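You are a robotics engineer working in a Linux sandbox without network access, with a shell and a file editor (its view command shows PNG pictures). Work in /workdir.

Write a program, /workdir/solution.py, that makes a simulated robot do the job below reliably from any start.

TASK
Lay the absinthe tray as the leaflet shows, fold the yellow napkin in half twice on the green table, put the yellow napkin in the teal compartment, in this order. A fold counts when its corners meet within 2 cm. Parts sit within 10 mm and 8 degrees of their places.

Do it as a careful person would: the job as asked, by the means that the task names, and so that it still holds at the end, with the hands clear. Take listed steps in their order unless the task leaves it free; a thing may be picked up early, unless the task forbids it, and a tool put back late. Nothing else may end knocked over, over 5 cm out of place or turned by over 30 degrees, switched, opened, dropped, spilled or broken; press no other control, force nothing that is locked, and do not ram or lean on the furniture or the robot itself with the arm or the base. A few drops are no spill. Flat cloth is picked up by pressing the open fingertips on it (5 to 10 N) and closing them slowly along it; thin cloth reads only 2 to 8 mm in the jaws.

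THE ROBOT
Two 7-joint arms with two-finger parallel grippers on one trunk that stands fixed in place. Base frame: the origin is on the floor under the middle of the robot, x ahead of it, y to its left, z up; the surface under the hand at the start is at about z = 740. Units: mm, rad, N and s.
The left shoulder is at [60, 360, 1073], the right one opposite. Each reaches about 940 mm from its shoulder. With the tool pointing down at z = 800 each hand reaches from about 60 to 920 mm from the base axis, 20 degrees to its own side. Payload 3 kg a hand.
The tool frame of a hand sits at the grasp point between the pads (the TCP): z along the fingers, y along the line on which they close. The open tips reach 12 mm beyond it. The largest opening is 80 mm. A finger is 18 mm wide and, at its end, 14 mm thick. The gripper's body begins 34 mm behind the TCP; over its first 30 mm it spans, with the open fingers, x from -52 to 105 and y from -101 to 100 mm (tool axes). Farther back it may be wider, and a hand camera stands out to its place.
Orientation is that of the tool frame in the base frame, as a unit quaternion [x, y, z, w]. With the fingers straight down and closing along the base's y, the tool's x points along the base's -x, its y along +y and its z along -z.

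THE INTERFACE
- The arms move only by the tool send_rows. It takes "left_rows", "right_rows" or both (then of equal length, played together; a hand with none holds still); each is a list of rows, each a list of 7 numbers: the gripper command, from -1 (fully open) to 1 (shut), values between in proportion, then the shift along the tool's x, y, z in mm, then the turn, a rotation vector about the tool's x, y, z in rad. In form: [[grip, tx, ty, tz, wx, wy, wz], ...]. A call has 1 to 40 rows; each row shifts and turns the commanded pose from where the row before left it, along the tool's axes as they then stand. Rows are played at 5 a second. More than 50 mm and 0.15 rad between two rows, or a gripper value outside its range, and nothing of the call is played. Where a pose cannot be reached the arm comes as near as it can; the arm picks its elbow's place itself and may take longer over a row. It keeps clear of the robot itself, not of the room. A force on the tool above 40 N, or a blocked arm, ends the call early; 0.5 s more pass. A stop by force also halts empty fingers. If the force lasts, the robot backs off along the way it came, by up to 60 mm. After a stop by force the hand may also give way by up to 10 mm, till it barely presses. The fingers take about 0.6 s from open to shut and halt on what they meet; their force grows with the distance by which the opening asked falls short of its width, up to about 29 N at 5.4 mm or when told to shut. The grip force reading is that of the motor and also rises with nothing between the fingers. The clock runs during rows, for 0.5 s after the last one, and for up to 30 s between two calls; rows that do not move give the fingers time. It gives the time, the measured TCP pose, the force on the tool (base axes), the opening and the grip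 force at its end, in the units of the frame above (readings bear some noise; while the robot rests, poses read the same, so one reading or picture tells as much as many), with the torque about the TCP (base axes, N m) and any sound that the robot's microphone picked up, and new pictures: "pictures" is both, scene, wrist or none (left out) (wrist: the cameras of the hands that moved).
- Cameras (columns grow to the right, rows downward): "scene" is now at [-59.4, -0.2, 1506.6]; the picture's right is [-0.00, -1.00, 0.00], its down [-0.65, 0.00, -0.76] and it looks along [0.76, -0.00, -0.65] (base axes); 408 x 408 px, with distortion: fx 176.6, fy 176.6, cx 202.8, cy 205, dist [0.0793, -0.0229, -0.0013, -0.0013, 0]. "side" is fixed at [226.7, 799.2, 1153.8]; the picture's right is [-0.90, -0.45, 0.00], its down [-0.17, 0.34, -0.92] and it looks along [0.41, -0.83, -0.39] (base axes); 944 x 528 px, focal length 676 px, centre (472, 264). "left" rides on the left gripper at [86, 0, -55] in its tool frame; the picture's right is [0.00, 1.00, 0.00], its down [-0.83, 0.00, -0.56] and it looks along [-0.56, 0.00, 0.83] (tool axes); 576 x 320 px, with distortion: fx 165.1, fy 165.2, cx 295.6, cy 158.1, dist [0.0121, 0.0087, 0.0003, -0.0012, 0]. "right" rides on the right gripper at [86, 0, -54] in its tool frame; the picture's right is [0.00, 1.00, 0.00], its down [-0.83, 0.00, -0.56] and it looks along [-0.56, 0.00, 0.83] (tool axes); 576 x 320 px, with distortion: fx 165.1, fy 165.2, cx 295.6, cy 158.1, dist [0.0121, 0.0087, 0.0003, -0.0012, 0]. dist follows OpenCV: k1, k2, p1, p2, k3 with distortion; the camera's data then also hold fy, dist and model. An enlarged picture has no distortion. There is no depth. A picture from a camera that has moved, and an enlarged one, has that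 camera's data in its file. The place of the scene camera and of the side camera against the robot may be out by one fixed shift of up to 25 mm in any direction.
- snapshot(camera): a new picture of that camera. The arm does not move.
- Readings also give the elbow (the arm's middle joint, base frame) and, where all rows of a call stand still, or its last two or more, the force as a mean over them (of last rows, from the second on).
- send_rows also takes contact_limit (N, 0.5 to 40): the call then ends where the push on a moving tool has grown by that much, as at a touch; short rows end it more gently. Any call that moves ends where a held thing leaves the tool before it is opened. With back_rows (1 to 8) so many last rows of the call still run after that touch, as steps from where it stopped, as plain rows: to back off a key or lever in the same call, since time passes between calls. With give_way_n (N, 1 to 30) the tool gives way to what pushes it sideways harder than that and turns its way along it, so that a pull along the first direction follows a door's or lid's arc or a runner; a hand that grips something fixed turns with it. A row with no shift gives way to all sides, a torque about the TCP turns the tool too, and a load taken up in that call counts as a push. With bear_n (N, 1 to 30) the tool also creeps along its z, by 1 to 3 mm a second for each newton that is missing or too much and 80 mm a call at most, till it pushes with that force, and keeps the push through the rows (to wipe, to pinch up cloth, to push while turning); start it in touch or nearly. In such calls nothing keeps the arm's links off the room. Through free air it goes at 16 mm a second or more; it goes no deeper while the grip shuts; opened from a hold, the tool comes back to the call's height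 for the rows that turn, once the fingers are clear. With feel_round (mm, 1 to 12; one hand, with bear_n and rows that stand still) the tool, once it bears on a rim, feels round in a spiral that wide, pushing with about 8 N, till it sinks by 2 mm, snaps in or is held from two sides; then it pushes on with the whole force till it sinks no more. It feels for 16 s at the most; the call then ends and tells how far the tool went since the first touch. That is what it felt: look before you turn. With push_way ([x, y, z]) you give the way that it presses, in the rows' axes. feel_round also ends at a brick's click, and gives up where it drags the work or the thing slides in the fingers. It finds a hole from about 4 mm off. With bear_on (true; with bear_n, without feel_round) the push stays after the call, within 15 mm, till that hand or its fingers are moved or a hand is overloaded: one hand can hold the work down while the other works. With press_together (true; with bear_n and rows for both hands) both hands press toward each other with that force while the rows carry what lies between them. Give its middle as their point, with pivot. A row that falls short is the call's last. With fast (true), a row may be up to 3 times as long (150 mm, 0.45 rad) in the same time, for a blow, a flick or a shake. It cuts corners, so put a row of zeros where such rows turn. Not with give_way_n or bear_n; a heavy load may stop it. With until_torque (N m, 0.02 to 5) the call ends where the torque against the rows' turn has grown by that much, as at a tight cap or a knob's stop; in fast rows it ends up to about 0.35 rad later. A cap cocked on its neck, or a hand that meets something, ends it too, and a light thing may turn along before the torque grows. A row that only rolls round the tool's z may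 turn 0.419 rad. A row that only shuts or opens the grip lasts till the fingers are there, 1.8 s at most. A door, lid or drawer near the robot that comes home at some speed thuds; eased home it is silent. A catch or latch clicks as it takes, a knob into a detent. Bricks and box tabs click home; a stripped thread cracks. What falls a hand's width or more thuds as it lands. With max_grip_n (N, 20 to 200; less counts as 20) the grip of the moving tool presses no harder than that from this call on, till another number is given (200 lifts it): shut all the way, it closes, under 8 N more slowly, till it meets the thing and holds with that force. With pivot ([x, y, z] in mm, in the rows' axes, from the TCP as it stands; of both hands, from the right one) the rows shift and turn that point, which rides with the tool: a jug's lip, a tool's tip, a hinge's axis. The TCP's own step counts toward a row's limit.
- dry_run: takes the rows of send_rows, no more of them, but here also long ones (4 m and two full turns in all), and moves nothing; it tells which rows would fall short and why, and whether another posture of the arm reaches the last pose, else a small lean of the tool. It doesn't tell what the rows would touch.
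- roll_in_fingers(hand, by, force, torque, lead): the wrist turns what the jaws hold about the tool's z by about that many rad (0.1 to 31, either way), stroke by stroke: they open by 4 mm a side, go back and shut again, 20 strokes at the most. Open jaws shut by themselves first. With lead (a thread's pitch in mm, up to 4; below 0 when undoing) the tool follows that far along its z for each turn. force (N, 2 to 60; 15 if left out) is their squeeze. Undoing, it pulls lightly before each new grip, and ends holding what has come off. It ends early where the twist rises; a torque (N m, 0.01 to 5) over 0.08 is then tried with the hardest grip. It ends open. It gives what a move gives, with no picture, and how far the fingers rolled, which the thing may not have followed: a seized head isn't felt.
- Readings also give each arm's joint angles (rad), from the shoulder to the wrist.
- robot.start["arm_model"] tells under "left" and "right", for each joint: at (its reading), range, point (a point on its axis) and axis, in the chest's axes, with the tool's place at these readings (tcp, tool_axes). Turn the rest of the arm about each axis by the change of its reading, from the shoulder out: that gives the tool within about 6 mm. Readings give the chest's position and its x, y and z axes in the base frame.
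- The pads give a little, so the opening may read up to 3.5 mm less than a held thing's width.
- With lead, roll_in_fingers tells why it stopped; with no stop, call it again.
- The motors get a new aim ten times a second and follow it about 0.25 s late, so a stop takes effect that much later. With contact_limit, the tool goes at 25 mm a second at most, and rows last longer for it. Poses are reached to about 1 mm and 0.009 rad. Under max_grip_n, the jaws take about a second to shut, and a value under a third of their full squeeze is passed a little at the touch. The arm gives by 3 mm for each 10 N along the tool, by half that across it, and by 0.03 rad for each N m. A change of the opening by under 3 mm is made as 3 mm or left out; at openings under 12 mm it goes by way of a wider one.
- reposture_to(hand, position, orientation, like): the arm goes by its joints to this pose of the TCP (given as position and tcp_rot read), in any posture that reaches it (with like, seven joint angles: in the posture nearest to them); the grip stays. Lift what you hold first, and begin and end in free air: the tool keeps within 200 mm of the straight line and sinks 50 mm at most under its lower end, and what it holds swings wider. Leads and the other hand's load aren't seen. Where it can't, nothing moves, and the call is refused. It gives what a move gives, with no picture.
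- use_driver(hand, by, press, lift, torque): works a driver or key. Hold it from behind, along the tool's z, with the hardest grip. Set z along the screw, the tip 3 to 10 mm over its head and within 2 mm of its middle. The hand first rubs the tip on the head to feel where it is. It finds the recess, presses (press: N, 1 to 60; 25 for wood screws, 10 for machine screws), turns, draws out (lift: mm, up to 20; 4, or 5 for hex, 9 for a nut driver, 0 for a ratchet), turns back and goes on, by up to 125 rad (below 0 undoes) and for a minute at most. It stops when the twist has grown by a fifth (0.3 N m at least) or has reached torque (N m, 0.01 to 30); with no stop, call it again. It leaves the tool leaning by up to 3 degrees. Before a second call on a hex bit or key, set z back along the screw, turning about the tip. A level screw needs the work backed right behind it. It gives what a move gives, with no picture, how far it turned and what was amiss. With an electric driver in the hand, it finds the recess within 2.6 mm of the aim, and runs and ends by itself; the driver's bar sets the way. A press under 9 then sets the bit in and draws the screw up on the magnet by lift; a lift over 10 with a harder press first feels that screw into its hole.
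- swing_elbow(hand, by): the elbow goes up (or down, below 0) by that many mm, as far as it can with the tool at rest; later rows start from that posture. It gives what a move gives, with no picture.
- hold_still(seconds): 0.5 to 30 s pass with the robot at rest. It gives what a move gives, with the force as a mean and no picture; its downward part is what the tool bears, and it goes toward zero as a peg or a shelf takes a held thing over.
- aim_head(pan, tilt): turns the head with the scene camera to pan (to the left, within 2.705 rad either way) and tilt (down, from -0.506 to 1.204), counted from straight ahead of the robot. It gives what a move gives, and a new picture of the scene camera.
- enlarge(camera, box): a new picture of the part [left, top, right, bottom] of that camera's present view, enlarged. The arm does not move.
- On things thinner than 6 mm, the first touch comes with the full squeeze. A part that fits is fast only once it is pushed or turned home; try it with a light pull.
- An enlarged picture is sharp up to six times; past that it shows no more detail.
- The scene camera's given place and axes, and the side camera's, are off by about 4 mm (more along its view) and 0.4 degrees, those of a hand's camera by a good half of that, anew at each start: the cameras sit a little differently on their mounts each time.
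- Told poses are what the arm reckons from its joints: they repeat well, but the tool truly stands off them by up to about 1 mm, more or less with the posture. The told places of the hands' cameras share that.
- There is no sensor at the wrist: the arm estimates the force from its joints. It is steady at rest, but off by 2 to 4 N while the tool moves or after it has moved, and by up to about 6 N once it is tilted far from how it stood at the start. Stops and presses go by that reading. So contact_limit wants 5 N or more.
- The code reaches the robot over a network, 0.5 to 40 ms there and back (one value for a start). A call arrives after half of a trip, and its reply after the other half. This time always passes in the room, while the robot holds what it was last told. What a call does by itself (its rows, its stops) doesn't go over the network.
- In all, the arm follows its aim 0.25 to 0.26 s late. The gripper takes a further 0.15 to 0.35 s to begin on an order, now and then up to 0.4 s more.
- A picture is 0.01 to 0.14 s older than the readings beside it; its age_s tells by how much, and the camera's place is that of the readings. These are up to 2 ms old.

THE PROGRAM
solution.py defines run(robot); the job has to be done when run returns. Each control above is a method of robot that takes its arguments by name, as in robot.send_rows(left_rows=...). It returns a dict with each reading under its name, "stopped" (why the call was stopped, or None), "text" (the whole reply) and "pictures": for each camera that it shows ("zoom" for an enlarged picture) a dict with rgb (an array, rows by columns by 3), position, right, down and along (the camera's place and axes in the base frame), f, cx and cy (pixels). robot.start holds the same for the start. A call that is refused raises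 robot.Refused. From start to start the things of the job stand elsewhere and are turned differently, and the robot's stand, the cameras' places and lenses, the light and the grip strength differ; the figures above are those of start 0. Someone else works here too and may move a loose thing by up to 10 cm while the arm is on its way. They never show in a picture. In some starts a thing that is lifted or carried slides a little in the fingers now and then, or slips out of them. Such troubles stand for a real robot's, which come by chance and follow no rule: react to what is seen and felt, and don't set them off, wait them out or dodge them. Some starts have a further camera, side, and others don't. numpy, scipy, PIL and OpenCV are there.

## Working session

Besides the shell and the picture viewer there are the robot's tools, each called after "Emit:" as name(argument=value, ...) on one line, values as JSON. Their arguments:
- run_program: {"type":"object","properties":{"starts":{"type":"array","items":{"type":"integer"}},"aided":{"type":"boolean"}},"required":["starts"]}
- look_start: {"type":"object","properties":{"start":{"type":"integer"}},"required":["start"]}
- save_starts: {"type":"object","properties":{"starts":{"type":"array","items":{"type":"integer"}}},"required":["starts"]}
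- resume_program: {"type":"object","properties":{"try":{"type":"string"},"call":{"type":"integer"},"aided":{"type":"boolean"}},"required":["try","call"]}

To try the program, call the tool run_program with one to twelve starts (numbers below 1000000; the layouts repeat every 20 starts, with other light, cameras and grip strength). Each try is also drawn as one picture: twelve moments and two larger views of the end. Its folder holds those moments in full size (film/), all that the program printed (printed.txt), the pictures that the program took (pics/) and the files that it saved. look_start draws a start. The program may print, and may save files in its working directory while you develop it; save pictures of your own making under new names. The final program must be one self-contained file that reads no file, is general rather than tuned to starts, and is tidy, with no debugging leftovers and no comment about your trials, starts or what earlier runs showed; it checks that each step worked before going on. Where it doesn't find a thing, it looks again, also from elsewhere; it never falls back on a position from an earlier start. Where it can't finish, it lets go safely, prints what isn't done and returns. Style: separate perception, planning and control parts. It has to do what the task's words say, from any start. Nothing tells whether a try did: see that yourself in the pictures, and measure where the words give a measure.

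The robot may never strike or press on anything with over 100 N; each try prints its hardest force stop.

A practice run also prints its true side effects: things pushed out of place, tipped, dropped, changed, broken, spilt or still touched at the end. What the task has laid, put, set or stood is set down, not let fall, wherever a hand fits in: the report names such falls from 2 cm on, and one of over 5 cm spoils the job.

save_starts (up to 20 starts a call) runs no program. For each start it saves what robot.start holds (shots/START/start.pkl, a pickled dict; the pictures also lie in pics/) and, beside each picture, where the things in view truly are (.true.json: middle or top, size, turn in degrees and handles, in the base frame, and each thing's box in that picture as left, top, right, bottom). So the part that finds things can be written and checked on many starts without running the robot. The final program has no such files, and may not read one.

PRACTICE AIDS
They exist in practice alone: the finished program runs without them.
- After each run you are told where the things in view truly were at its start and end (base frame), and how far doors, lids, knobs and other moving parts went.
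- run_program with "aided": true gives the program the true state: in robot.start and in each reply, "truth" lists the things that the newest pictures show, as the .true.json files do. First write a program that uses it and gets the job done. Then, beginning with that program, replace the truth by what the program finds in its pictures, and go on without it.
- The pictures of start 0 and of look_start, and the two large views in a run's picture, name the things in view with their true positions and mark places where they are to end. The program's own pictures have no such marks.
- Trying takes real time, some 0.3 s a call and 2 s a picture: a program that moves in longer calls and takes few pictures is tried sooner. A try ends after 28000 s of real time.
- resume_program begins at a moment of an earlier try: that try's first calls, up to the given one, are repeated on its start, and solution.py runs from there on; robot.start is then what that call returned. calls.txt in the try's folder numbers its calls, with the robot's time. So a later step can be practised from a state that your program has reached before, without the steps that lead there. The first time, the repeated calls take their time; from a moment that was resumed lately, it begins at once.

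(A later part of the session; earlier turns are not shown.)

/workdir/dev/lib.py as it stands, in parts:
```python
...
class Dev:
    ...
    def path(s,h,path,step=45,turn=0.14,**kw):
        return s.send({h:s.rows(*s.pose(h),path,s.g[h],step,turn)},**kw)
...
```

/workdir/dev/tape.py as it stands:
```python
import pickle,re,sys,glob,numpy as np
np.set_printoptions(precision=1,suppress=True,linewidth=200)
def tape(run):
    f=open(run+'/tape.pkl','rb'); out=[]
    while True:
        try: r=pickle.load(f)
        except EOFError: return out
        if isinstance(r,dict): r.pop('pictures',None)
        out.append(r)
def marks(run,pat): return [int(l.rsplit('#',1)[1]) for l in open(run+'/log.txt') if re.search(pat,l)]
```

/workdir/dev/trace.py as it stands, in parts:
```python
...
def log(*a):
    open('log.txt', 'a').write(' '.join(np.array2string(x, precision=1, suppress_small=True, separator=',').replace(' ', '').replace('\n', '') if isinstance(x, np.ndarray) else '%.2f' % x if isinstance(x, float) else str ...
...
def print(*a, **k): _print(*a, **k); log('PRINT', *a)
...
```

```bash
cd /workdir && sed -n 1,130p src/3_planning.py; cat dev/fake.py
```

```text
# ======================================================================== planning

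Grip = namedtuple('Grip', 'opening release narrowest widest jaw_step sag lift pace')
Transfer = namedtuple('Transfer', 'cost name hand grasp release spin spot')

# Openings before and after the hold and within it, closing per row, room to slide down in the
# fingers, height to which the part is lifted, and its way per row when it is carried.
GRIPS = {
    'carafe': Grip(60, 56, 20, 34, 6, 14, 32, 24),
    'saucer': Grip(30, 20, 1.5, 12, 30, 0, 70, 30),  # shut slowly, the jaws would halt on its slope
    'glass': Grip(80, 80, 60, 76, 6, 6, 22, 18),
    'spoon': Grip(30, 24, 5, 15, 6, 0, 32, 30),
    'cube': Grip(36, 26, 11, 21, 6, 0, 32, 30),
}
IMPOSSIBLE = 1000.0

HAND_BODY = np.concatenate([
    lattice((-28, 0, 28), np.linspace(-102, 102, 13), (-34,)),
    lattice((-30, 30), np.linspace(-102, 102, 9), (-70, -115)),
    lattice((0,), (-102, 106), (-70, -120)),
    lattice((74, 109), (-14, 14), (-48, -80)),
    lattice((55,), (0,), (-75,)),
    lattice((-37, 37), (-88,), (-150,)),
    ring(46, -145, 8), ring(50, -180, 8)])
WRIST_RADIUS = 70
UPPER_ARM, FOREARM = 326.6, 392.8


def finger_points(opening):
    half = opening / 2
    side = np.concatenate([lattice((-9, 9), np.linspace(half, half + 14, 5), (12,)),
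                           lattice((-9, 9), (half + 15,), (-6,)),
                           lattice((-10, 10), (half + 26,), (-28,))])
    return np.concatenate([side, side * [1, -1, 1]])


def outline_points(name):
    """Points round the foot of a part's prisms, in its own frame."""
    return np.concatenate([
        (lattice((-length, 0, length), (-width, width), (0,))[:, None]
         + ring(rounding, 0, 12) + [x, y, 0]).reshape(-1, 3).round(1)
        for x, y, length, width, rounding, _ in SOLIDS[name]])


def load_points(name, held):
    """The same points in the frame of a tool that has the given pose in the part's frame."""
    return (outline_points(name) - UP * GRIPS[name].sag - held[:3]) @ tool_axes(held)


def carried(pose, held):
    """The frame of an upright part, from the tool's pose in the base frame and in the part's."""
    yaw = pose[3] - held[3]
    return np.append(pose[:3] - placed((0, 0, 0, yaw), held[:3]), yaw)


def wrist_centres(hand, poses):
    along = tool_axes(poses)[..., 2]
    hub = poses[..., :3] - 207 * along
    inward = shoulder(hand) - hub
    inward -= along * np.sum(inward * along, axis=-1, keepdims=True)
    return hub + 88 * inward / np.linalg.norm(inward, axis=-1, keepdims=True)


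def penalty(room, least, ample):
    """Nothing with ample room, growing as the room shrinks, prohibitive below the least."""
    return 4 * (np.maximum(0, ample - room) / (ample - least)) ** 2 + IMPOSSIBLE * (room < least)


def strain(hand, poses):
    """The cost of poses near the limits of the arm, taken with its elbow up."""
    arm = wrist_centres(hand, poses) - shoulder(hand)
    stretch = np.linalg.norm(arm, axis=-1)
    twist = np.abs(wrist_twist(hand, poses))
    cosine = (FOREARM ** 2 + stretch ** 2 - UPPER_ARM ** 2) / (2 * FOREARM * stretch)
    forearm_dip = np.arccos(np.minimum(cosine, 1)) - np.arcsin(arm[..., 2] / stretch) + 12 * DEG
    along = tool_axes(poses)[..., 2]
    outward = np.sum(along[..., :2] * arm[..., :2], axis=-1) / np.hypot(arm[..., 0], arm[..., 1])
    bend = np.arctan2(-along[..., 2], outward) - forearm_dip
    return (penalty(719 - stretch, 4, 30) + penalty(stretch, 218, 280) + penalty(bend, -0.45, 0.05)
            + penalty(164 * DEG - twist, 8 * DEG, 40 * DEG) + 0.1 * twist)


def within_reach(hand, pose):
    """The pose, leaned toward the shoulder or away from it no more than the arm needs."""
    away = bearing(pose[:3] - shoulder(hand)) - pose[3]
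    inward = 1 if distance(pose, shoulder(hand)) > 450 else -1
    for lean in np.arange(0, 36, 4) * DEG * inward:
        leaned = wound(hand, pose + lean * np.array([0, 0, 0, 0, math.cos(away), -math.sin(away)]))
        if 230 < np.linalg.norm(wrist_centres(hand, leaned) - shoulder(hand)) < 705:
            break
    return leaned


def pinch_pose(point, depth, yaw=0.0, pitch=0.0, roll=0.0):
    """The pose whose pads hold the point so far beyond the TCP."""
    pose = pose_at(point, yaw, pitch, roll)
    return shifted(pose, -depth * tool_axes(pose)[:, 2])


def grasps(name, on_rest, to_table):
    """The ways to hold a part: pose to take it, pose to let it go (in its frame), and cost."""
    if name == 'saucer':
        # Held by its sloping wall it hangs askew, so the hand leans out to level it.
        for side, pitch, roll in itertools.product((1, -1), (0, -12, 12), (36, 29, 22)):
            take = pinch_pose((0, 48 * side, 10), 12, 0, pitch * DEG, 22 * DEG * side)
            sin, cos, askew = math.sin(roll * DEG), math.cos(roll * DEG), (51 - roll) * DEG
            height = 52.9 * cos - 28.2 * sin + 37 * math.sin(askew) + 9 * math.cos(askew)
            leave = pose_at((take[0], 54 * side, height), 0, pitch * DEG, roll * DEG * side)
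            yield take, leave, abs(pitch) / 4 + (36 - roll) / 4
        return
    point, depth, tip_gap = {'carafe': ((0, 0, 92), 0, 0), 'glass': ((0, 0, 118), 0, 0),
                             'spoon': ((-40, 0, 2), 7.5, 1), 'cube': ((0, 0, 10), 5, 3)}[name]
    for yaw in (math.pi, 0) if name == 'spoon' else (0,):
        for pitch in np.array([0, 10, -10, 20, -20, 28, -28]) * DEG:
            deep = pinch_pose(point, depth, yaw, pitch)
            lowest = tip_gap + 12 * math.cos(pitch) + 9 * abs(math.sin(pitch))
            shallow = shifted(deep, UP * max(0, lowest - deep[2]))
            take, leave = deep if on_rest else shallow, shallow if to_table or not on_rest else deep
            yield take, leave, (pitch / (14 * DEG)) ** 2 + 2 * (name == 'spoon' and yaw == 0)


def spins(count):
    return np.arange(count) * 2 * math.pi / count


def spun(frame, spin):
    return np.asarray(frame) + [0, 0, 0, spin]


"""kinematic rehearsal of the whole program with a joint-level arm model"""
import sys,os,pickle,time; sys.path[:0]=['/workdir','/workdir/dev']; os.makedirs('/tmp/fake',exist_ok=True); os.chdir('/tmp/fake')
from solution import *
import solution
from tr import truth
np.set_printoptions(precision=2,suppress=True,linewidth=200)
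class Chain:
    def __init__(s,m): s.at=np.array(m['at']); s.P=np.array(m['point'])+[0,0,1073]; s.A=np.array([unit(a) for a in m['axis']]); s.tcp=np.array(m['tcp'])+[0,0,1073]; s.R=np.array(m['tool_axes']).T; s.range=np.array(m['range'])
    def fk(s,q):
        R=np.eye(3); t=np.zeros(3); P=[];A=[]
        for p,a,Ri in zip(s.P,s.A,Rotation.from_rotvec(s.A*(q-s.at)[:,None]).as_matrix()):
            P.append(R@p+t); A.append(R@a); t=t+R@(p-Ri@p); R=R@Ri
        x=R@s.tcp+t; P=np.array(P); A=np.array(A); s.pts=P
        return x,R@s.R,np.vstack([np.cross(A,x-P).T/1000,A.T])
    def step(s,q,X,RR,n=3):
        for i in range(n):
            x,R,J=s.fk(q); e=np.r_[(X-x)/1000,Rotation.from_matrix(RR@R.T).as_rotvec()]
            d=J.T@np.linalg.solve(J@J.T+1e-4*np.eye(6),e); d*=min(1,.25/max(1e-9,np.abs(d).max())); q=np.clip(q+d,*s.range.T)
        return q
class Refused(Exception): pass
class Fake:
    Refused=Refused
    def __init__(s,k):
        s.start=pickle.load(open(f'/workdir/shots/{k}/start.pkl','rb')); s.T=list(truth(k).values()); s.start['truth']=s.T; s.r=dict(s.start,left_finger_force=25,right_finger_force=25); s.calls=0; s.rows=0; s.rep=0; s.thick=3
        s.C={h:Chain(s.start['arm_model'][h]) for h in HANDS}; s.hist=[]; s.tag=''; s.short=0
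    def put(s,h,q):
        x,R,_=s.C[h].fk(q); s.r[h+'_joint angles']=q; s.r[h+'_position']=x; s.r[h+'_tcp_rot']=Rotation.from_matrix(R).as_quat(); s.r[h+'_elbow']=s.C[h].pts[3]; s.hist.append((s.tag,h,q.copy(),x,s.C[h].pts[3].copy()))
    def send_rows(s,**kw):
        s.calls+=1; s.r['text']=''; s.r['stopped']=None
        for h in HANDS:
            X=np.array(s.r[h+'_position']); R=Rotation.from_quat(s.r[h+'_tcp_rot']); q=np.array(s.r[h+'_joint angles'])
            for row in kw.get(h+'_rows',[]):
                assert np.linalg.norm(row[1:4])<=50 and np.linalg.norm(row[4:])<=.15,row
                for k in range(2):
                    q=s.C[h].step(q,X+R.apply(row[1:4])*(k+1)/2,(R*Rotation.from_rotvec(np.array(row[4:])*(k+1)/2)).as_matrix(),2+k)
                X=X+R.apply(row[1:4]); R=R*Rotation.from_rotvec(row[4:]); s.put(h,q); s.r[h+'_opening']=max(s.thick,40*(1-row[0])); s.rows+=1
                if np.linalg.norm(X-s.r[h+'_position'])>6: s.r['text']='fall short'; s.short+=1; print('   SHORT',s.tag,h,q,X); break
        return dict(s.r)
    def dry_run(s,**kw):
        for h in HANDS:
            X=np.array(s.r[h+'_position']); R=Rotation.from_quat(s.r[h+'_tcp_rot']); q=np.array(s.r[h+'_joint angles'])
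            for row in kw.get(h+'_rows',[]):
                for k in range(8): q=s.C[h].step(q,X+R.apply(row[1:4])*(k+1)/8,(R*Rotation.from_rotvec(np.array(row[4:])*(k+1)/8)).as_matrix(),3)
                X=X+R.apply(row[1:4]); R=R*Rotation.from_rotvec(row[4:])
                if np.linalg.norm(X-s.C[h].fk(q)[0])>2: return dict(text='fall short')
        return dict(text='')
    def reposture_to(s,hand,position,orientation,like):
        s.rep+=1; d=np.abs(np.array(like)-s.r[hand+'_joint angles']).max()
        q0=np.array(s.r[hand+'_joint angles']); q1=s.C[hand].step(np.array(like),np.array(position),Rotation.from_quat(orientation).as_matrix(),10); s.dev=max(getattr(s,'dev',0),np.linalg.norm(s.C[hand].fk((q0+q1)/2)[0]-position))
        if d>1.5: print('   big reposture',s.tag,hand,np.array(s.r[hand+'_joint angles']),np.array(position))
        s.put(hand,s.C[hand].step(np.array(like),np.array(position),Rotation.from_quat(orientation).as_matrix(),30)); return dict(s.r)
class FakeEyes:
    def __init__(s,robot,arms):
        s.robot=robot; s.scene=true_frames(robot.T); s.napkin=s.scene.pop('napkin'); s.scene.pop('napkin_c'); s.arms=arms
        s.scene.setdefault('leaflet',np.array([s.scene['table'][0]+420,0,740,0.])); s.scene.setdefault('rest',placed(s.scene['spoon'],(-19,0,-18,math.pi/2)))
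    def confirm(s,n,*a,**k):
        if n in GRIPS: s.robot.thick=9.1 if n=='spoon' else sum(GRIPS[n][2:4])/2; s.robot.tag=n
        return True
    def lying(s,h,state):
        folds=list(NAPKIN_SIZES).index(state)
        s.robot.thick=3; s.robot.tag='fold%d'%(folds+1)
        if folds: F=s.scene['table'][0]; s.napkin=lattice((F-25,F+278),s.napkin.mean(0)[1]+np.array([72,-72]),(741,))[[0,1,3,2]]; log('lane y',s.napkin.mean(0)[1])
    def napkin_sides(s): return s.napkin
    def corner(s,h,P,way): return P
    def strip_end(s,e): return e
    def nearest_tip(s,P): return P
    def folded_napkin(s,h,way): s.robot.tag='stow' if way>2 else 'turn'; P=s.napkin.mean(0); return P+105*heading(way),P-105*heading(way)
    def napkin_in_tray(s,h): s.robot.tag='end'; return placed(s.scene['tray'],lattice((-78,78),(-144,12),(10,)))
    def slide(s,*a): return 0
    footing=Eyes.footing
    def __getattr__(s,n): return lambda *a,**k: None
solution.Eyes=FakeEyes
_p=Worker.persist
def persist(self,step,tries): _p(self,step,min(tries,14))
Worker.persist=persist
if __name__=='__main__':
  for k in (map(int,sys.argv[1:]) if sys.argv[1:] else range(20)):
    r=Fake(k); t=time.time(); solution._run(r); out={}
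    for tag,h,q,x,e in r.hist:
        m=np.minimum(q-r.C[h].range[:,0],r.C[h].range[:,1]-q); m[3]+=.2; j=m.argmin()
        if m[j]<out.get(tag,(9,))[0]: out[tag]=(m[j],h[0]+str(j+1))
    print(k,'calls',r.calls,'rows',r.rows,'rep',r.rep,'dev %.0f'%getattr(r,'dev',0),' '.join('%s:%.2f(%s)'%(t_[:8].replace(' ','_'),*v) for t_,v in out.items() if v[0]<.4),'j1/3/5 max',np.abs([h[2][[0,2,4]] for h in r.hist]).max(0),'%.0fs'%(time.time()-t),flush=True)
    pickle.dump(r.hist,open(f'h{k}.pkl','wb'))
```

```bash
cd /workdir && sed -n 130,384p src/3_planning.py | grep -n "class Linkage" ; awk '/class Linkage/,/class Planner/' src/3_planning.py; cat > /tmp/q.py <<'E'
import sys; sys.path[:0]=['/workdir/dev','/workdir']
from tape import *
import glob
np.set_printoptions(precision=2,suppress=True,linewidth=200)
for run in sorted(glob.glob('runs/08[6-8]_*')+glob.glob('runs/092_*')):
    try: ms=marks(run,'NAP clamp'); t=tape(run)
    except Exception as e: continue
    F=[l.split()[2] for l in open(run+'/log.txt') if l.startswith('LANE')]
    if not ms or not F or float(F[0])>300: continue
    n=ms[0]
    print(run,F[0])
    for i in range(n-8,n+2):
        if not isinstance(t[i],dict) or 'right_position' not in t[i]: print(i,str(t[i])[:80]); continue
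        print(' ',i,'R',np.array(t[i]['right_joint angles']),np.array(t[i]['right_position']).round(),np.array(t[i]['right_elbow']).round(),'L',np.array(t[i]['left_joint angles']),np.array(t[i]['left_position']).round())
E
python3 /tmp/q.py
```

```text
2:class Linkage:
class Linkage:
    """The joints of one arm, which follows a path with the least motion of them."""

    TWISTING = np.array([0, 0, 1, 0, 0.6, 0, 0])
    CAUTION = np.array([2.5, 1, 2.5, 0.2, 2.5, 1, 1])

    def __init__(self, hand, start):
        model, chest = start['arm_model'][hand], np.array(start['chest position'])
        self.hand, self.rest = hand, np.array(model['at'])
        self.points, self.tcp = model['point'] + chest, model['tcp'] + chest
        self.axes = np.array([unit(axis) for axis in model['axis']])
        self.tool = np.array(model['tool_axes']).T
        self.low, self.high = np.array(model['range']).T

    def forward(self, angles):
        """The tool's place and axes, and the Jacobian (in metres)."""
        turn, shift, points, axes = np.eye(3), np.zeros(3), [], []
        joints = Rotation.from_rotvec(self.axes * (angles - self.rest)[:, None]).as_matrix()
        for point, axis, joint in zip(self.points, self.axes, joints):
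            points.append(turn @ point + shift)
            axes.append(turn @ axis)
            shift, turn = shift + turn @ (point - joint @ point), turn @ joint
        tcp = turn @ self.tcp + shift
        return tcp, turn @ self.tool, np.hstack([np.cross(axes, tcp - points) / 1000, axes]).T

    def stepped(self, angles, place, axes):
        """The angles one step nearer to a pose, and the way they can change under a still tool."""
        here, turned, jacobian = self.forward(angles)
        error = np.append((place - here) / 1000, cv2.Rodrigues(axes @ turned.T)[0])
        left, gains, right = np.linalg.svd(jacobian)
        step = error @ left * gains / (gains ** 2 + 1e-4) @ right[:6]
        return angles + step / max(1, np.abs(step).max() / 0.3), right[6]

    def unwinding(self, angles, place, axes):
        """The postures on the way to the least twisted one for a pose."""
        postures = []
        for _ in range(120):
            before, (angles, free) = angles, self.stepped(angles, place, axes)
            push = np.exp(4 * (angles - self.high)) - np.exp(4 * (self.low - angles))
            angles = angles - free * np.clip(0.4 * free @ (angles * self.TWISTING + 2 * push),
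                                             -0.06, 0.06)
            postures.append(angles)
            if np.abs(angles - before).max() < 0.006:
                break
        return postures

    def natural(self, pose):
        way, side = bearing(pose[:3] - shoulder(self.hand)), SIDE[self.hand]
        guess = np.array([-side * way, 0.3, 0, 2.0, 0, 0.8, side * (pose[3] - way)])
        return self.unwinding(guess, pose[:3], tool_axes(pose))[-1]

    def rehearsal(self, angles, path):
        """The cost of coming near the ends of the joints along a path."""
        path = np.array(path)
        path, leeway = divided(path, step_counts(path, 30, 0.1)), math.inf
        for pose, axes in zip(path, tool_axes(path)):
            for _ in range(2):
                angles, _ = self.stepped(angles, pose[:3], axes)
            room = np.minimum(angles - self.low, self.high - angles) / self.CAUTION
            leeway = min(leeway, room.min())
        return penalty(max(leeway, 0.04), 0.04, 0.3) + 40 * (leeway < 0.04)


class Planner:
runs/086_start810 268.96
  162 R [ 0.4  -0.3   0.49  2.85  0.26  0.58 -0.92] [298. -97. 910.] [  22. -334. 1396.] L [ 1.06 -0.24 -0.24  2.81 -0.1   0.56 -0.65] [306.  83. 911.]
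  163 R [ 0.68 -0.28  0.18  2.86  0.09  0.56 -0.8 ] [298. -97. 910.] [  44. -354. 1399.] L [ 1.06 -0.24 -0.24  2.81 -0.1   0.56 -0.65] [306.  83. 911.]
164 {'stopped': None, 'text': '2.98 times; it has an f, cx and cy of its own', '2.98
165 {'stopped': None, 'text': "left hand would fall short: row 3, 4 (row 3: the arm 
166 {'stopped': None, 'text': 'every row is in reach', 'every row is in reach': '', 
167 {'stopped': None, 'text': 'every row is in reach', 'every row is in reach': '', 
  168 R [ 2.86 -0.82 -2.08  2.68 -1.98  0.96  0.9 ] [263. -63. 745.] [ 328. -363. 1260.] L [ 0.88  0.39  0.04  2.6  -1.83  0.33  1.15] [266.  57. 745.]
  169 R [ 2.71 -0.97 -1.96  2.72 -1.99  1.13  0.81] [261. -64. 758.] [ 345. -408. 1225.] L [ 0.92  0.34  0.01  2.63 -1.78  0.31  1.11] [261.  56. 758.]
  170 R [ 2.71 -0.97 -1.96  2.72 -1.99  1.13  0.81] [261. -64. 758.] [ 345. -409. 1225.] L [ 0.92  0.34  0.01  2.63 -1.78  0.31  1.12] [260.  58. 758.]
  171 R [ 2.67 -0.95 -1.91  2.74 -1.95  1.12  0.79] [261. -63. 771.] [ 339. -415. 1234.] L [ 0.92  0.28  0.01  2.67 -1.71  0.31  1.04] [260.  57. 772.]
runs/086_start812 269.84
  147 R [ 0.3  -0.33  0.6   2.85  0.34  0.59 -0.99] [ 300. -100.  912.] [   9. -327. 1394.] L [ 0.9  -0.23 -0.06  2.81 -0.02  0.56 -0.72] [306.  81. 912.]
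  148 R [ 0.56 -0.29  0.29  2.86  0.16  0.57 -0.86] [300. -99. 913.] [  33. -349. 1398.] L [ 0.9  -0.23 -0.06  2.81 -0.02  0.56 -0.72] [306.  81. 912.]
149 {'stopped': None, 'text': '2.98 times; it has an f, cx and cy of its own', '2.98
150 {'stopped': None, 'text': "left hand would fall short: row 3, 4 (row 3: the arm 
151 {'stopped': None, 'text': 'every row is in reach', 'every row is in reach': '', 
152 {'stopped': None, 'text': 'every row is in reach', 'every row is in reach': '', 
  153 R [ 0.05  0.53  0.79  2.66 -1.91  0.66  1.02] [263. -67. 746.] [ 267. -291. 1316.] L [ 0.7   0.4   0.21  2.6  -1.83  0.38  1.12] [267.  56. 744.]
  154 R [ 0.04  0.47  0.82  2.68 -1.85  0.63  1.  ] [262. -67. 759.] [ 251. -292. 1329.] L [ 0.7   0.34  0.22  2.64 -1.8   0.38  1.09] [261.  56. 758.]
  155 R [ 0.04  0.47  0.82  2.69 -1.86  0.62  0.99] [261. -67. 759.] [ 251. -292. 1329.] L [ 0.7   0.35  0.22  2.64 -1.77  0.39  1.08] [261.  56. 758.]
  156 R [ 0.02  0.41  0.84  2.7  -1.8   0.58  0.96] [261. -67. 771.] [ 236. -295. 1340.] L [ 0.7   0.29  0.23  2.67 -1.7   0.37  1.01] [261.  56. 772.]
runs/086_start816 269.23
  136 R [ 0.41 -0.3   0.47  2.85  0.24  0.57 -0.91] [301. -98. 911.] [  24. -335. 1397.] L [ 0.97 -0.23 -0.14  2.81 -0.05  0.56 -0.69] [307.  84. 912.]
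  137 R [ 0.69 -0.28  0.15  2.85  0.07  0.56 -0.79] [301. -98. 911.] [  46. -355. 1399.] L [ 0.97 -0.23 -0.14  2.81 -0.05  0.56 -0.69] [307.  84. 912.]
138 {'stopped': None, 'text': '2.96 times; it has an f, cx and cy of its own', '2.96
139 {'stopped': None, 'text': "left hand would fall short: row 3, 4 (row 3: the arm 
140 {'stopped': None, 'text': 'every row is in reach', 'every row is in reach': '', 
141 {'stopped': None, 'text': 'every row is in reach', 'every row is in reach': '', 
  142 R [ 0.33  0.44  0.55  2.64 -1.88  0.52  1.09] [264. -64. 746.] [ 233. -255. 1329.] L [ 0.76  0.39  0.14  2.6  -1.84  0.36  1.13] [268.  58. 746.]
  143 R [ 0.33  0.38  0.56  2.67 -1.84  0.49  1.05] [260. -65. 758.] [ 219. -260. 1340.] L [ 0.77  0.34  0.16  2.64 -1.79  0.36  1.1 ] [260.  58. 759.]
  144 R [ 0.33  0.38  0.56  2.67 -1.82  0.5   1.05] [260. -65. 758.] [ 219. -259. 1340.] L [ 0.77  0.34  0.16  2.64 -1.76  0.36  1.08] [260.  57. 758.]
  145 R [ 0.32  0.33  0.57  2.69 -1.76  0.47  1.  ] [260. -66. 771.] [ 205. -265. 1350.] L [ 0.76  0.29  0.16  2.67 -1.7   0.35  1.01] [260.  58. 771.]
runs/087_start832 269.39
  170 R [ 0.35 -0.31  0.55  2.85  0.3   0.58 -0.94] [295. -95. 910.] [  16. -330. 1395.] L [ 0.98 -0.24 -0.15  2.81 -0.06  0.56 -0.69] [305.  84. 911.]
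  171 R [ 0.63 -0.28  0.24  2.86  0.12  0.56 -0.81] [295. -95. 910.] [  40. -350. 1399.] L [ 0.98 -0.24 -0.15  2.81 -0.06  0.56 -0.69] [305.  84. 911.]
172 {'stopped': None, 'text': '2.93 times; it has an f, cx and cy of its own', '2.93
173 {'stopped': None, 'text': "left hand would fall short: row 3, 4 (row 3: the arm 
174 {'stopped': None, 'text': 'every row is in reach', 'every row is in reach': '', 
175 {'stopped': None, 'text': 'every row is in reach', 'every row is in reach': '', 
  176 R [ 1.64  0.52 -0.66  2.55 -1.96  0.03  1.46] [261. -63. 744.] [  95. -145. 1316.] L [ 0.77  0.39  0.14  2.6  -1.85  0.36  1.15] [268.  59. 745.]
  177 R [ 1.74  0.49 -0.77  2.58 -1.91 -0.    1.4 ] [261. -63. 760.] [  82. -153. 1324.] L [ 0.78  0.34  0.15  2.64 -1.8   0.36  1.11] [261.  60. 758.]
  178 R [ 1.75  0.49 -0.77  2.58 -1.91  0.    1.4 ] [261. -64. 759.] [  82. -152. 1324.] L [ 0.78  0.34  0.15  2.64 -1.79  0.35  1.09] [260.  59. 758.]
  179 R [ 1.89  0.5  -0.93  2.62 -1.78 -0.06  1.29] [261. -64. 771.] [  61. -153. 1326.] L [ 0.77  0.29  0.15  2.67 -1.72  0.34  1.02] [260.  59. 772.]
runs/088_start850 269.02
  194 R [ 0.67 -0.28  0.17  2.86  0.09  0.56 -0.81] [300. -99. 910.] [  44. -354. 1399.] L [ 0.74  0.2   0.16  2.7  -1.6   0.32  0.89] [268.  56. 795.]
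  195 R [ 0.73 -0.22  0.19  2.85 -0.29  0.4  -0.39] [296. -64. 905.] [  57. -341. 1399.] L [ 0.74  0.2   0.16  2.7  -1.6   0.32  0.89] [268.  56. 795.]
  196 R [ 0.78 -0.13  0.11  2.86 -0.6   0.3  -0.11] [288. -64. 878.] [  83. -325. 1397.] L [ 0.74  0.2   0.16  2.7  -1.6   0.32  0.89] [268.  56. 795.]
  197 R [ 0.69 -0.02  0.16  2.83 -0.99  0.25  0.24] [280. -64. 850.] [ 108. -302. 1391.] L [ 0.74  0.2   0.16  2.7  -1.6   0.32  0.89] [268.  56. 795.]
  198 R [ 0.55  0.09  0.31  2.77 -1.38  0.29  0.62] [273. -64. 823.] [ 138. -283. 1381.] L [ 0.74  0.2   0.16  2.7  -1.6   0.32  0.89] [268.  57. 795.]
  199 R [ 0.89  0.19  0.    2.72 -1.62  0.29  0.92] [265. -64. 796.] [ 148. -250. 1368.] L [ 0.74  0.2   0.16  2.7  -1.6   0.32  0.89] [268.  57. 795.]
  200 R [ 0.89  0.38  0.02  2.61 -1.85  0.33  1.17] [266. -63. 746.] [ 180. -208. 1336.] L [ 0.75  0.39  0.16  2.6  -1.84  0.38  1.13] [268.  57. 746.]
  201 R [ 0.89  0.33  0.03  2.65 -1.82  0.32  1.14] [261. -64. 760.] [ 171. -220. 1346.] L [ 0.75  0.34  0.17  2.64 -1.79  0.37  1.11] [260.  56. 760.]
  202 R [ 0.89  0.33  0.03  2.65 -1.81  0.32  1.12] [260. -64. 759.] [ 171. -219. 1346.] L [ 0.75  0.34  0.17  2.64 -1.77  0.36  1.08] [260.  56. 759.]
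  203 R [ 0.89  0.28  0.03  2.67 -1.75  0.31  1.05] [260. -64. 770.] [ 165. -229. 1353.] L [ 0.74  0.29  0.17  2.67 -1.71  0.35  1.01] [260.  58. 770.]
runs/088_start852 269.04
  160 R [ 0.71 -0.28  0.15  2.85  0.07  0.56 -0.78] [296. -94. 911.] [  46. -355. 1399.] L [ 0.72  0.2   0.17  2.7  -1.61  0.33  0.89] [270.  58. 795.]
  161 R [ 0.75 -0.22  0.18  2.86 -0.3   0.4  -0.37] [294. -63. 905.] [  58. -342. 1399.] L [ 0.72  0.2   0.17  2.7  -1.61  0.32  0.88] [270.  59. 795.]
  162 R [ 0.79 -0.13  0.11  2.86 -0.59  0.31 -0.12] [287. -63. 878.] [  82. -325. 1397.] L [ 0.72  0.2   0.17  2.7  -1.61  0.32  0.88] [270.  59. 795.]
  163 R [ 0.7  -0.02  0.16  2.83 -0.99  0.26  0.26] [279. -63. 850.] [ 108. -302. 1391.] L [ 0.72  0.2   0.17  2.7  -1.61  0.32  0.88] [270.  59. 795.]
  164 R [ 0.56  0.09  0.3   2.77 -1.38  0.28  0.62] [271. -63. 823.] [ 137. -283. 1381.] L [ 0.72  0.2   0.17  2.7  -1.61  0.32  0.88] [270.  59. 795.]
  165 R [ 0.88  0.19  0.02  2.72 -1.61  0.3   0.9 ] [263. -63. 796.] [ 147. -251. 1368.] L [ 0.72  0.2   0.17  2.71 -1.61  0.32  0.88] [270.  59. 795.]
  166 R [ 0.88  0.38  0.04  2.62 -1.86  0.33  1.17] [265. -63. 746.] [ 182. -209. 1336.] L [ 0.72  0.39  0.18  2.61 -1.86  0.38  1.14] [270.  59. 745.]
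  167 R [ 0.88  0.33  0.05  2.65 -1.81  0.34  1.14] [260. -62. 759.] [ 171. -219. 1346.] L [ 0.73  0.34  0.19  2.64 -1.78  0.38  1.09] [260.  59. 758.]
  168 R [ 0.87  0.33  0.04  2.65 -1.8   0.32  1.12] [260. -63. 759.] [ 173. -220. 1346.] L [ 0.73  0.34  0.19  2.64 -1.78  0.37  1.08] [260.  59. 758.]
  169 R [ 0.87  0.28  0.04  2.67 -1.74  0.31  1.04] [261. -64. 770.] [ 165. -230. 1353.] L [ 0.72  0.29  0.19  2.67 -1.71  0.36  1.01] [261.  58. 772.]
runs/088_start856 269.29
  147 R [ 0.71 -0.28  0.15  2.86  0.07  0.56 -0.77] [294. -95. 910.] [  45. -356. 1399.] L [ 0.73  0.2   0.17  2.71 -1.61  0.33  0.89] [269.  59. 795.]
  148 R [ 0.75 -0.22  0.18  2.85 -0.3   0.4  -0.37] [292. -61. 905.] [  58. -342. 1399.] L [ 0.73  0.2   0.17  2.71 -1.61  0.33  0.89] [270.  59. 795.]
  149 R [ 0.75 -0.13  0.16  2.86 -0.59  0.31 -0.11] [284. -62. 877.] [  81. -323. 1397.] L [ 0.73  0.2   0.17  2.71 -1.61  0.33  0.89] [269.  59. 795.]
  150 R [ 0.66 -0.02  0.21  2.83 -0.99  0.26  0.26] [277. -61. 850.] [ 107. -301. 1391.] L [ 0.73  0.2   0.17  2.71 -1.61  0.33  0.89] [270.  59. 795.]
  151 R [ 0.67  0.09  0.2   2.77 -1.36  0.28  0.62] [270. -61. 823.] [ 135. -280. 1381.] L [ 0.73  0.2   0.17  2.71 -1.61  0.33  0.89] [269.  59. 795.]
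  152 R [ 0.91  0.19  0.01  2.72 -1.61  0.3   0.92] [262. -62. 795.] [ 146. -249. 1368.] L [ 0.73  0.2   0.17  2.71 -1.61  0.33  0.89] [269.  59. 795.]
  153 R [ 0.9   0.38  0.02  2.62 -1.84  0.33  1.16] [262. -61. 746.] [ 179. -207. 1336.] L [ 0.73  0.39  0.17  2.61 -1.84  0.38  1.13] [269.  59. 746.]
  154 R [ 0.89  0.33  0.03  2.64 -1.8   0.32  1.13] [261. -62. 759.] [ 171. -218. 1345.] L [ 0.73  0.34  0.19  2.64 -1.81  0.36  1.1 ] [261.  59. 758.]
  155 R [ 0.9   0.33  0.03  2.65 -1.8   0.32  1.13] [260. -62. 759.] [ 171. -218. 1345.] L [ 0.73  0.34  0.18  2.64 -1.78  0.36  1.08] [261.  59. 758.]
  156 R [ 0.89  0.28  0.03  2.67 -1.74  0.31  1.05] [260. -62. 771.] [ 163. -228. 1353.] L [ 0.73  0.29  0.19  2.67 -1.71  0.35  1.01] [260.  59. 772.]
runs/092_start872 269.63
  154 R [ 0.59 -0.3   0.28  2.87  0.15  0.57 -0.84] [294. -99. 911.] [  32. -351. 1398.] L [ 0.73  0.2   0.18  2.71 -1.61  0.33  0.91] [264.  57. 795.]
  155 R [ 0.73 -0.24  0.21  2.87 -0.28  0.4  -0.38] [290. -66. 906.] [  52. -344. 1399.] L [ 0.73  0.2   0.18  2.71 -1.61  0.33  0.9 ] [265.  57. 795.]
  156 R [ 0.7  -0.15  0.21  2.88 -0.57  0.29 -0.13] [282. -66. 878.] [  75. -325. 1397.] L [ 0.73  0.2   0.18  2.71 -1.61  0.33  0.9 ] [264.  57. 795.]
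  157 R [ 0.59 -0.03  0.28  2.85 -0.98  0.26  0.26] [275. -66. 850.] [ 104. -303. 1392.] L [ 0.73  0.2   0.18  2.71 -1.61  0.33  0.9 ] [264.  57. 795.]
  158 R [ 0.59  0.08  0.28  2.79 -1.38  0.28  0.64] [267. -66. 823.] [ 134. -283. 1382.] L [ 0.73  0.2   0.18  2.71 -1.61  0.33  0.9 ] [264.  57. 795.]
  159 R [ 0.89  0.18  0.03  2.73 -1.62  0.31  0.93] [260. -66. 795.] [ 146. -251. 1369.] L [ 0.73  0.2   0.18  2.71 -1.61  0.33  0.9 ] [265.  57. 795.]
  160 R [ 0.88  0.37  0.04  2.63 -1.87  0.33  1.19] [259. -66. 747.] [ 179. -211. 1338.] L [ 0.74  0.39  0.18  2.61 -1.83  0.38  1.12] [265.  58. 745.]
  161 R [ 0.87  0.32  0.04  2.65 -1.8   0.32  1.12] [262. -66. 760.] [ 172. -222. 1347.] L [ 0.73  0.34  0.19  2.64 -1.79  0.38  1.1 ] [261.  57. 757.]
  162 R [ 0.87  0.32  0.04  2.65 -1.81  0.33  1.13] [261. -65. 760.] [ 172. -221. 1347.] L [ 0.73  0.34  0.19  2.64 -1.79  0.36  1.09] [261.  57. 758.]
  163 R [ 0.87  0.29  0.04  2.68 -1.75  0.31  1.05] [260. -66. 769.] [ 166. -229. 1353.] L [ 0.73  0.29  0.19  2.67 -1.72  0.35  1.02] [261.  58. 772.]
runs/092_start876 269.32
  148 R [ 0.66 -0.29  0.2   2.86  0.1   0.57 -0.8 ] [298. -97. 912.] [  41. -354. 1399.] L [ 0.72  0.2   0.17  2.71 -1.6   0.33  0.88] [268.  58. 795.]
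  149 R [ 0.75 -0.22  0.18  2.85 -0.28  0.41 -0.39] [294. -63. 906.] [  58. -342. 1399.] L [ 0.72  0.2   0.17  2.71 -1.6   0.33  0.88] [268.  58. 795.]
  150 R [ 0.77 -0.13  0.12  2.87 -0.58  0.3  -0.12] [286. -64. 878.] [  81. -325. 1397.] L [ 0.72  0.2   0.17  2.71 -1.6   0.33  0.88] [268.  58. 795.]
  151 R [ 0.68 -0.03  0.18  2.84 -0.97  0.26  0.23] [279. -64. 850.] [ 107. -303. 1391.] L [ 0.72  0.2   0.17  2.71 -1.6   0.33  0.88] [268.  58. 795.]
  152 R [ 0.69  0.09  0.18  2.77 -1.35  0.28  0.61] [271. -63. 823.] [ 134. -280. 1381.] L [ 0.72  0.2   0.17  2.71 -1.6   0.33  0.88] [268.  58. 795.]
  153 R [ 0.88  0.19  0.02  2.72 -1.61  0.3   0.91] [263. -64. 795.] [ 148. -251. 1368.] L [ 0.72  0.2   0.17  2.71 -1.6   0.33  0.88] [268.  58. 795.]
  154 R [ 1.64  0.51 -0.66  2.55 -1.98  0.04  1.49] [264. -63. 745.] [  96. -146. 1317.] L [ 0.73  0.39  0.18  2.61 -1.84  0.38  1.13] [269.  58. 745.]
  155 R [ 1.77  0.5  -0.8   2.58 -1.9  -0.02  1.4 ] [261. -64. 759.] [  78. -149. 1322.] L [ 0.73  0.34  0.19  2.64 -1.81  0.36  1.11] [260.  59. 758.]
  156 R [ 1.76  0.5  -0.79  2.58 -1.9  -0.02  1.4 ] [261. -64. 759.] [  78. -149. 1322.] L [ 0.73  0.34  0.19  2.64 -1.79  0.37  1.09] [260.  59. 758.]
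  157 R [ 1.91  0.52 -0.95  2.62 -1.78 -0.08  1.29] [260. -64. 772.] [  57. -151. 1324.] L [ 0.73  0.29  0.19  2.67 -1.72  0.35  1.02] [260.  59. 772.]
```

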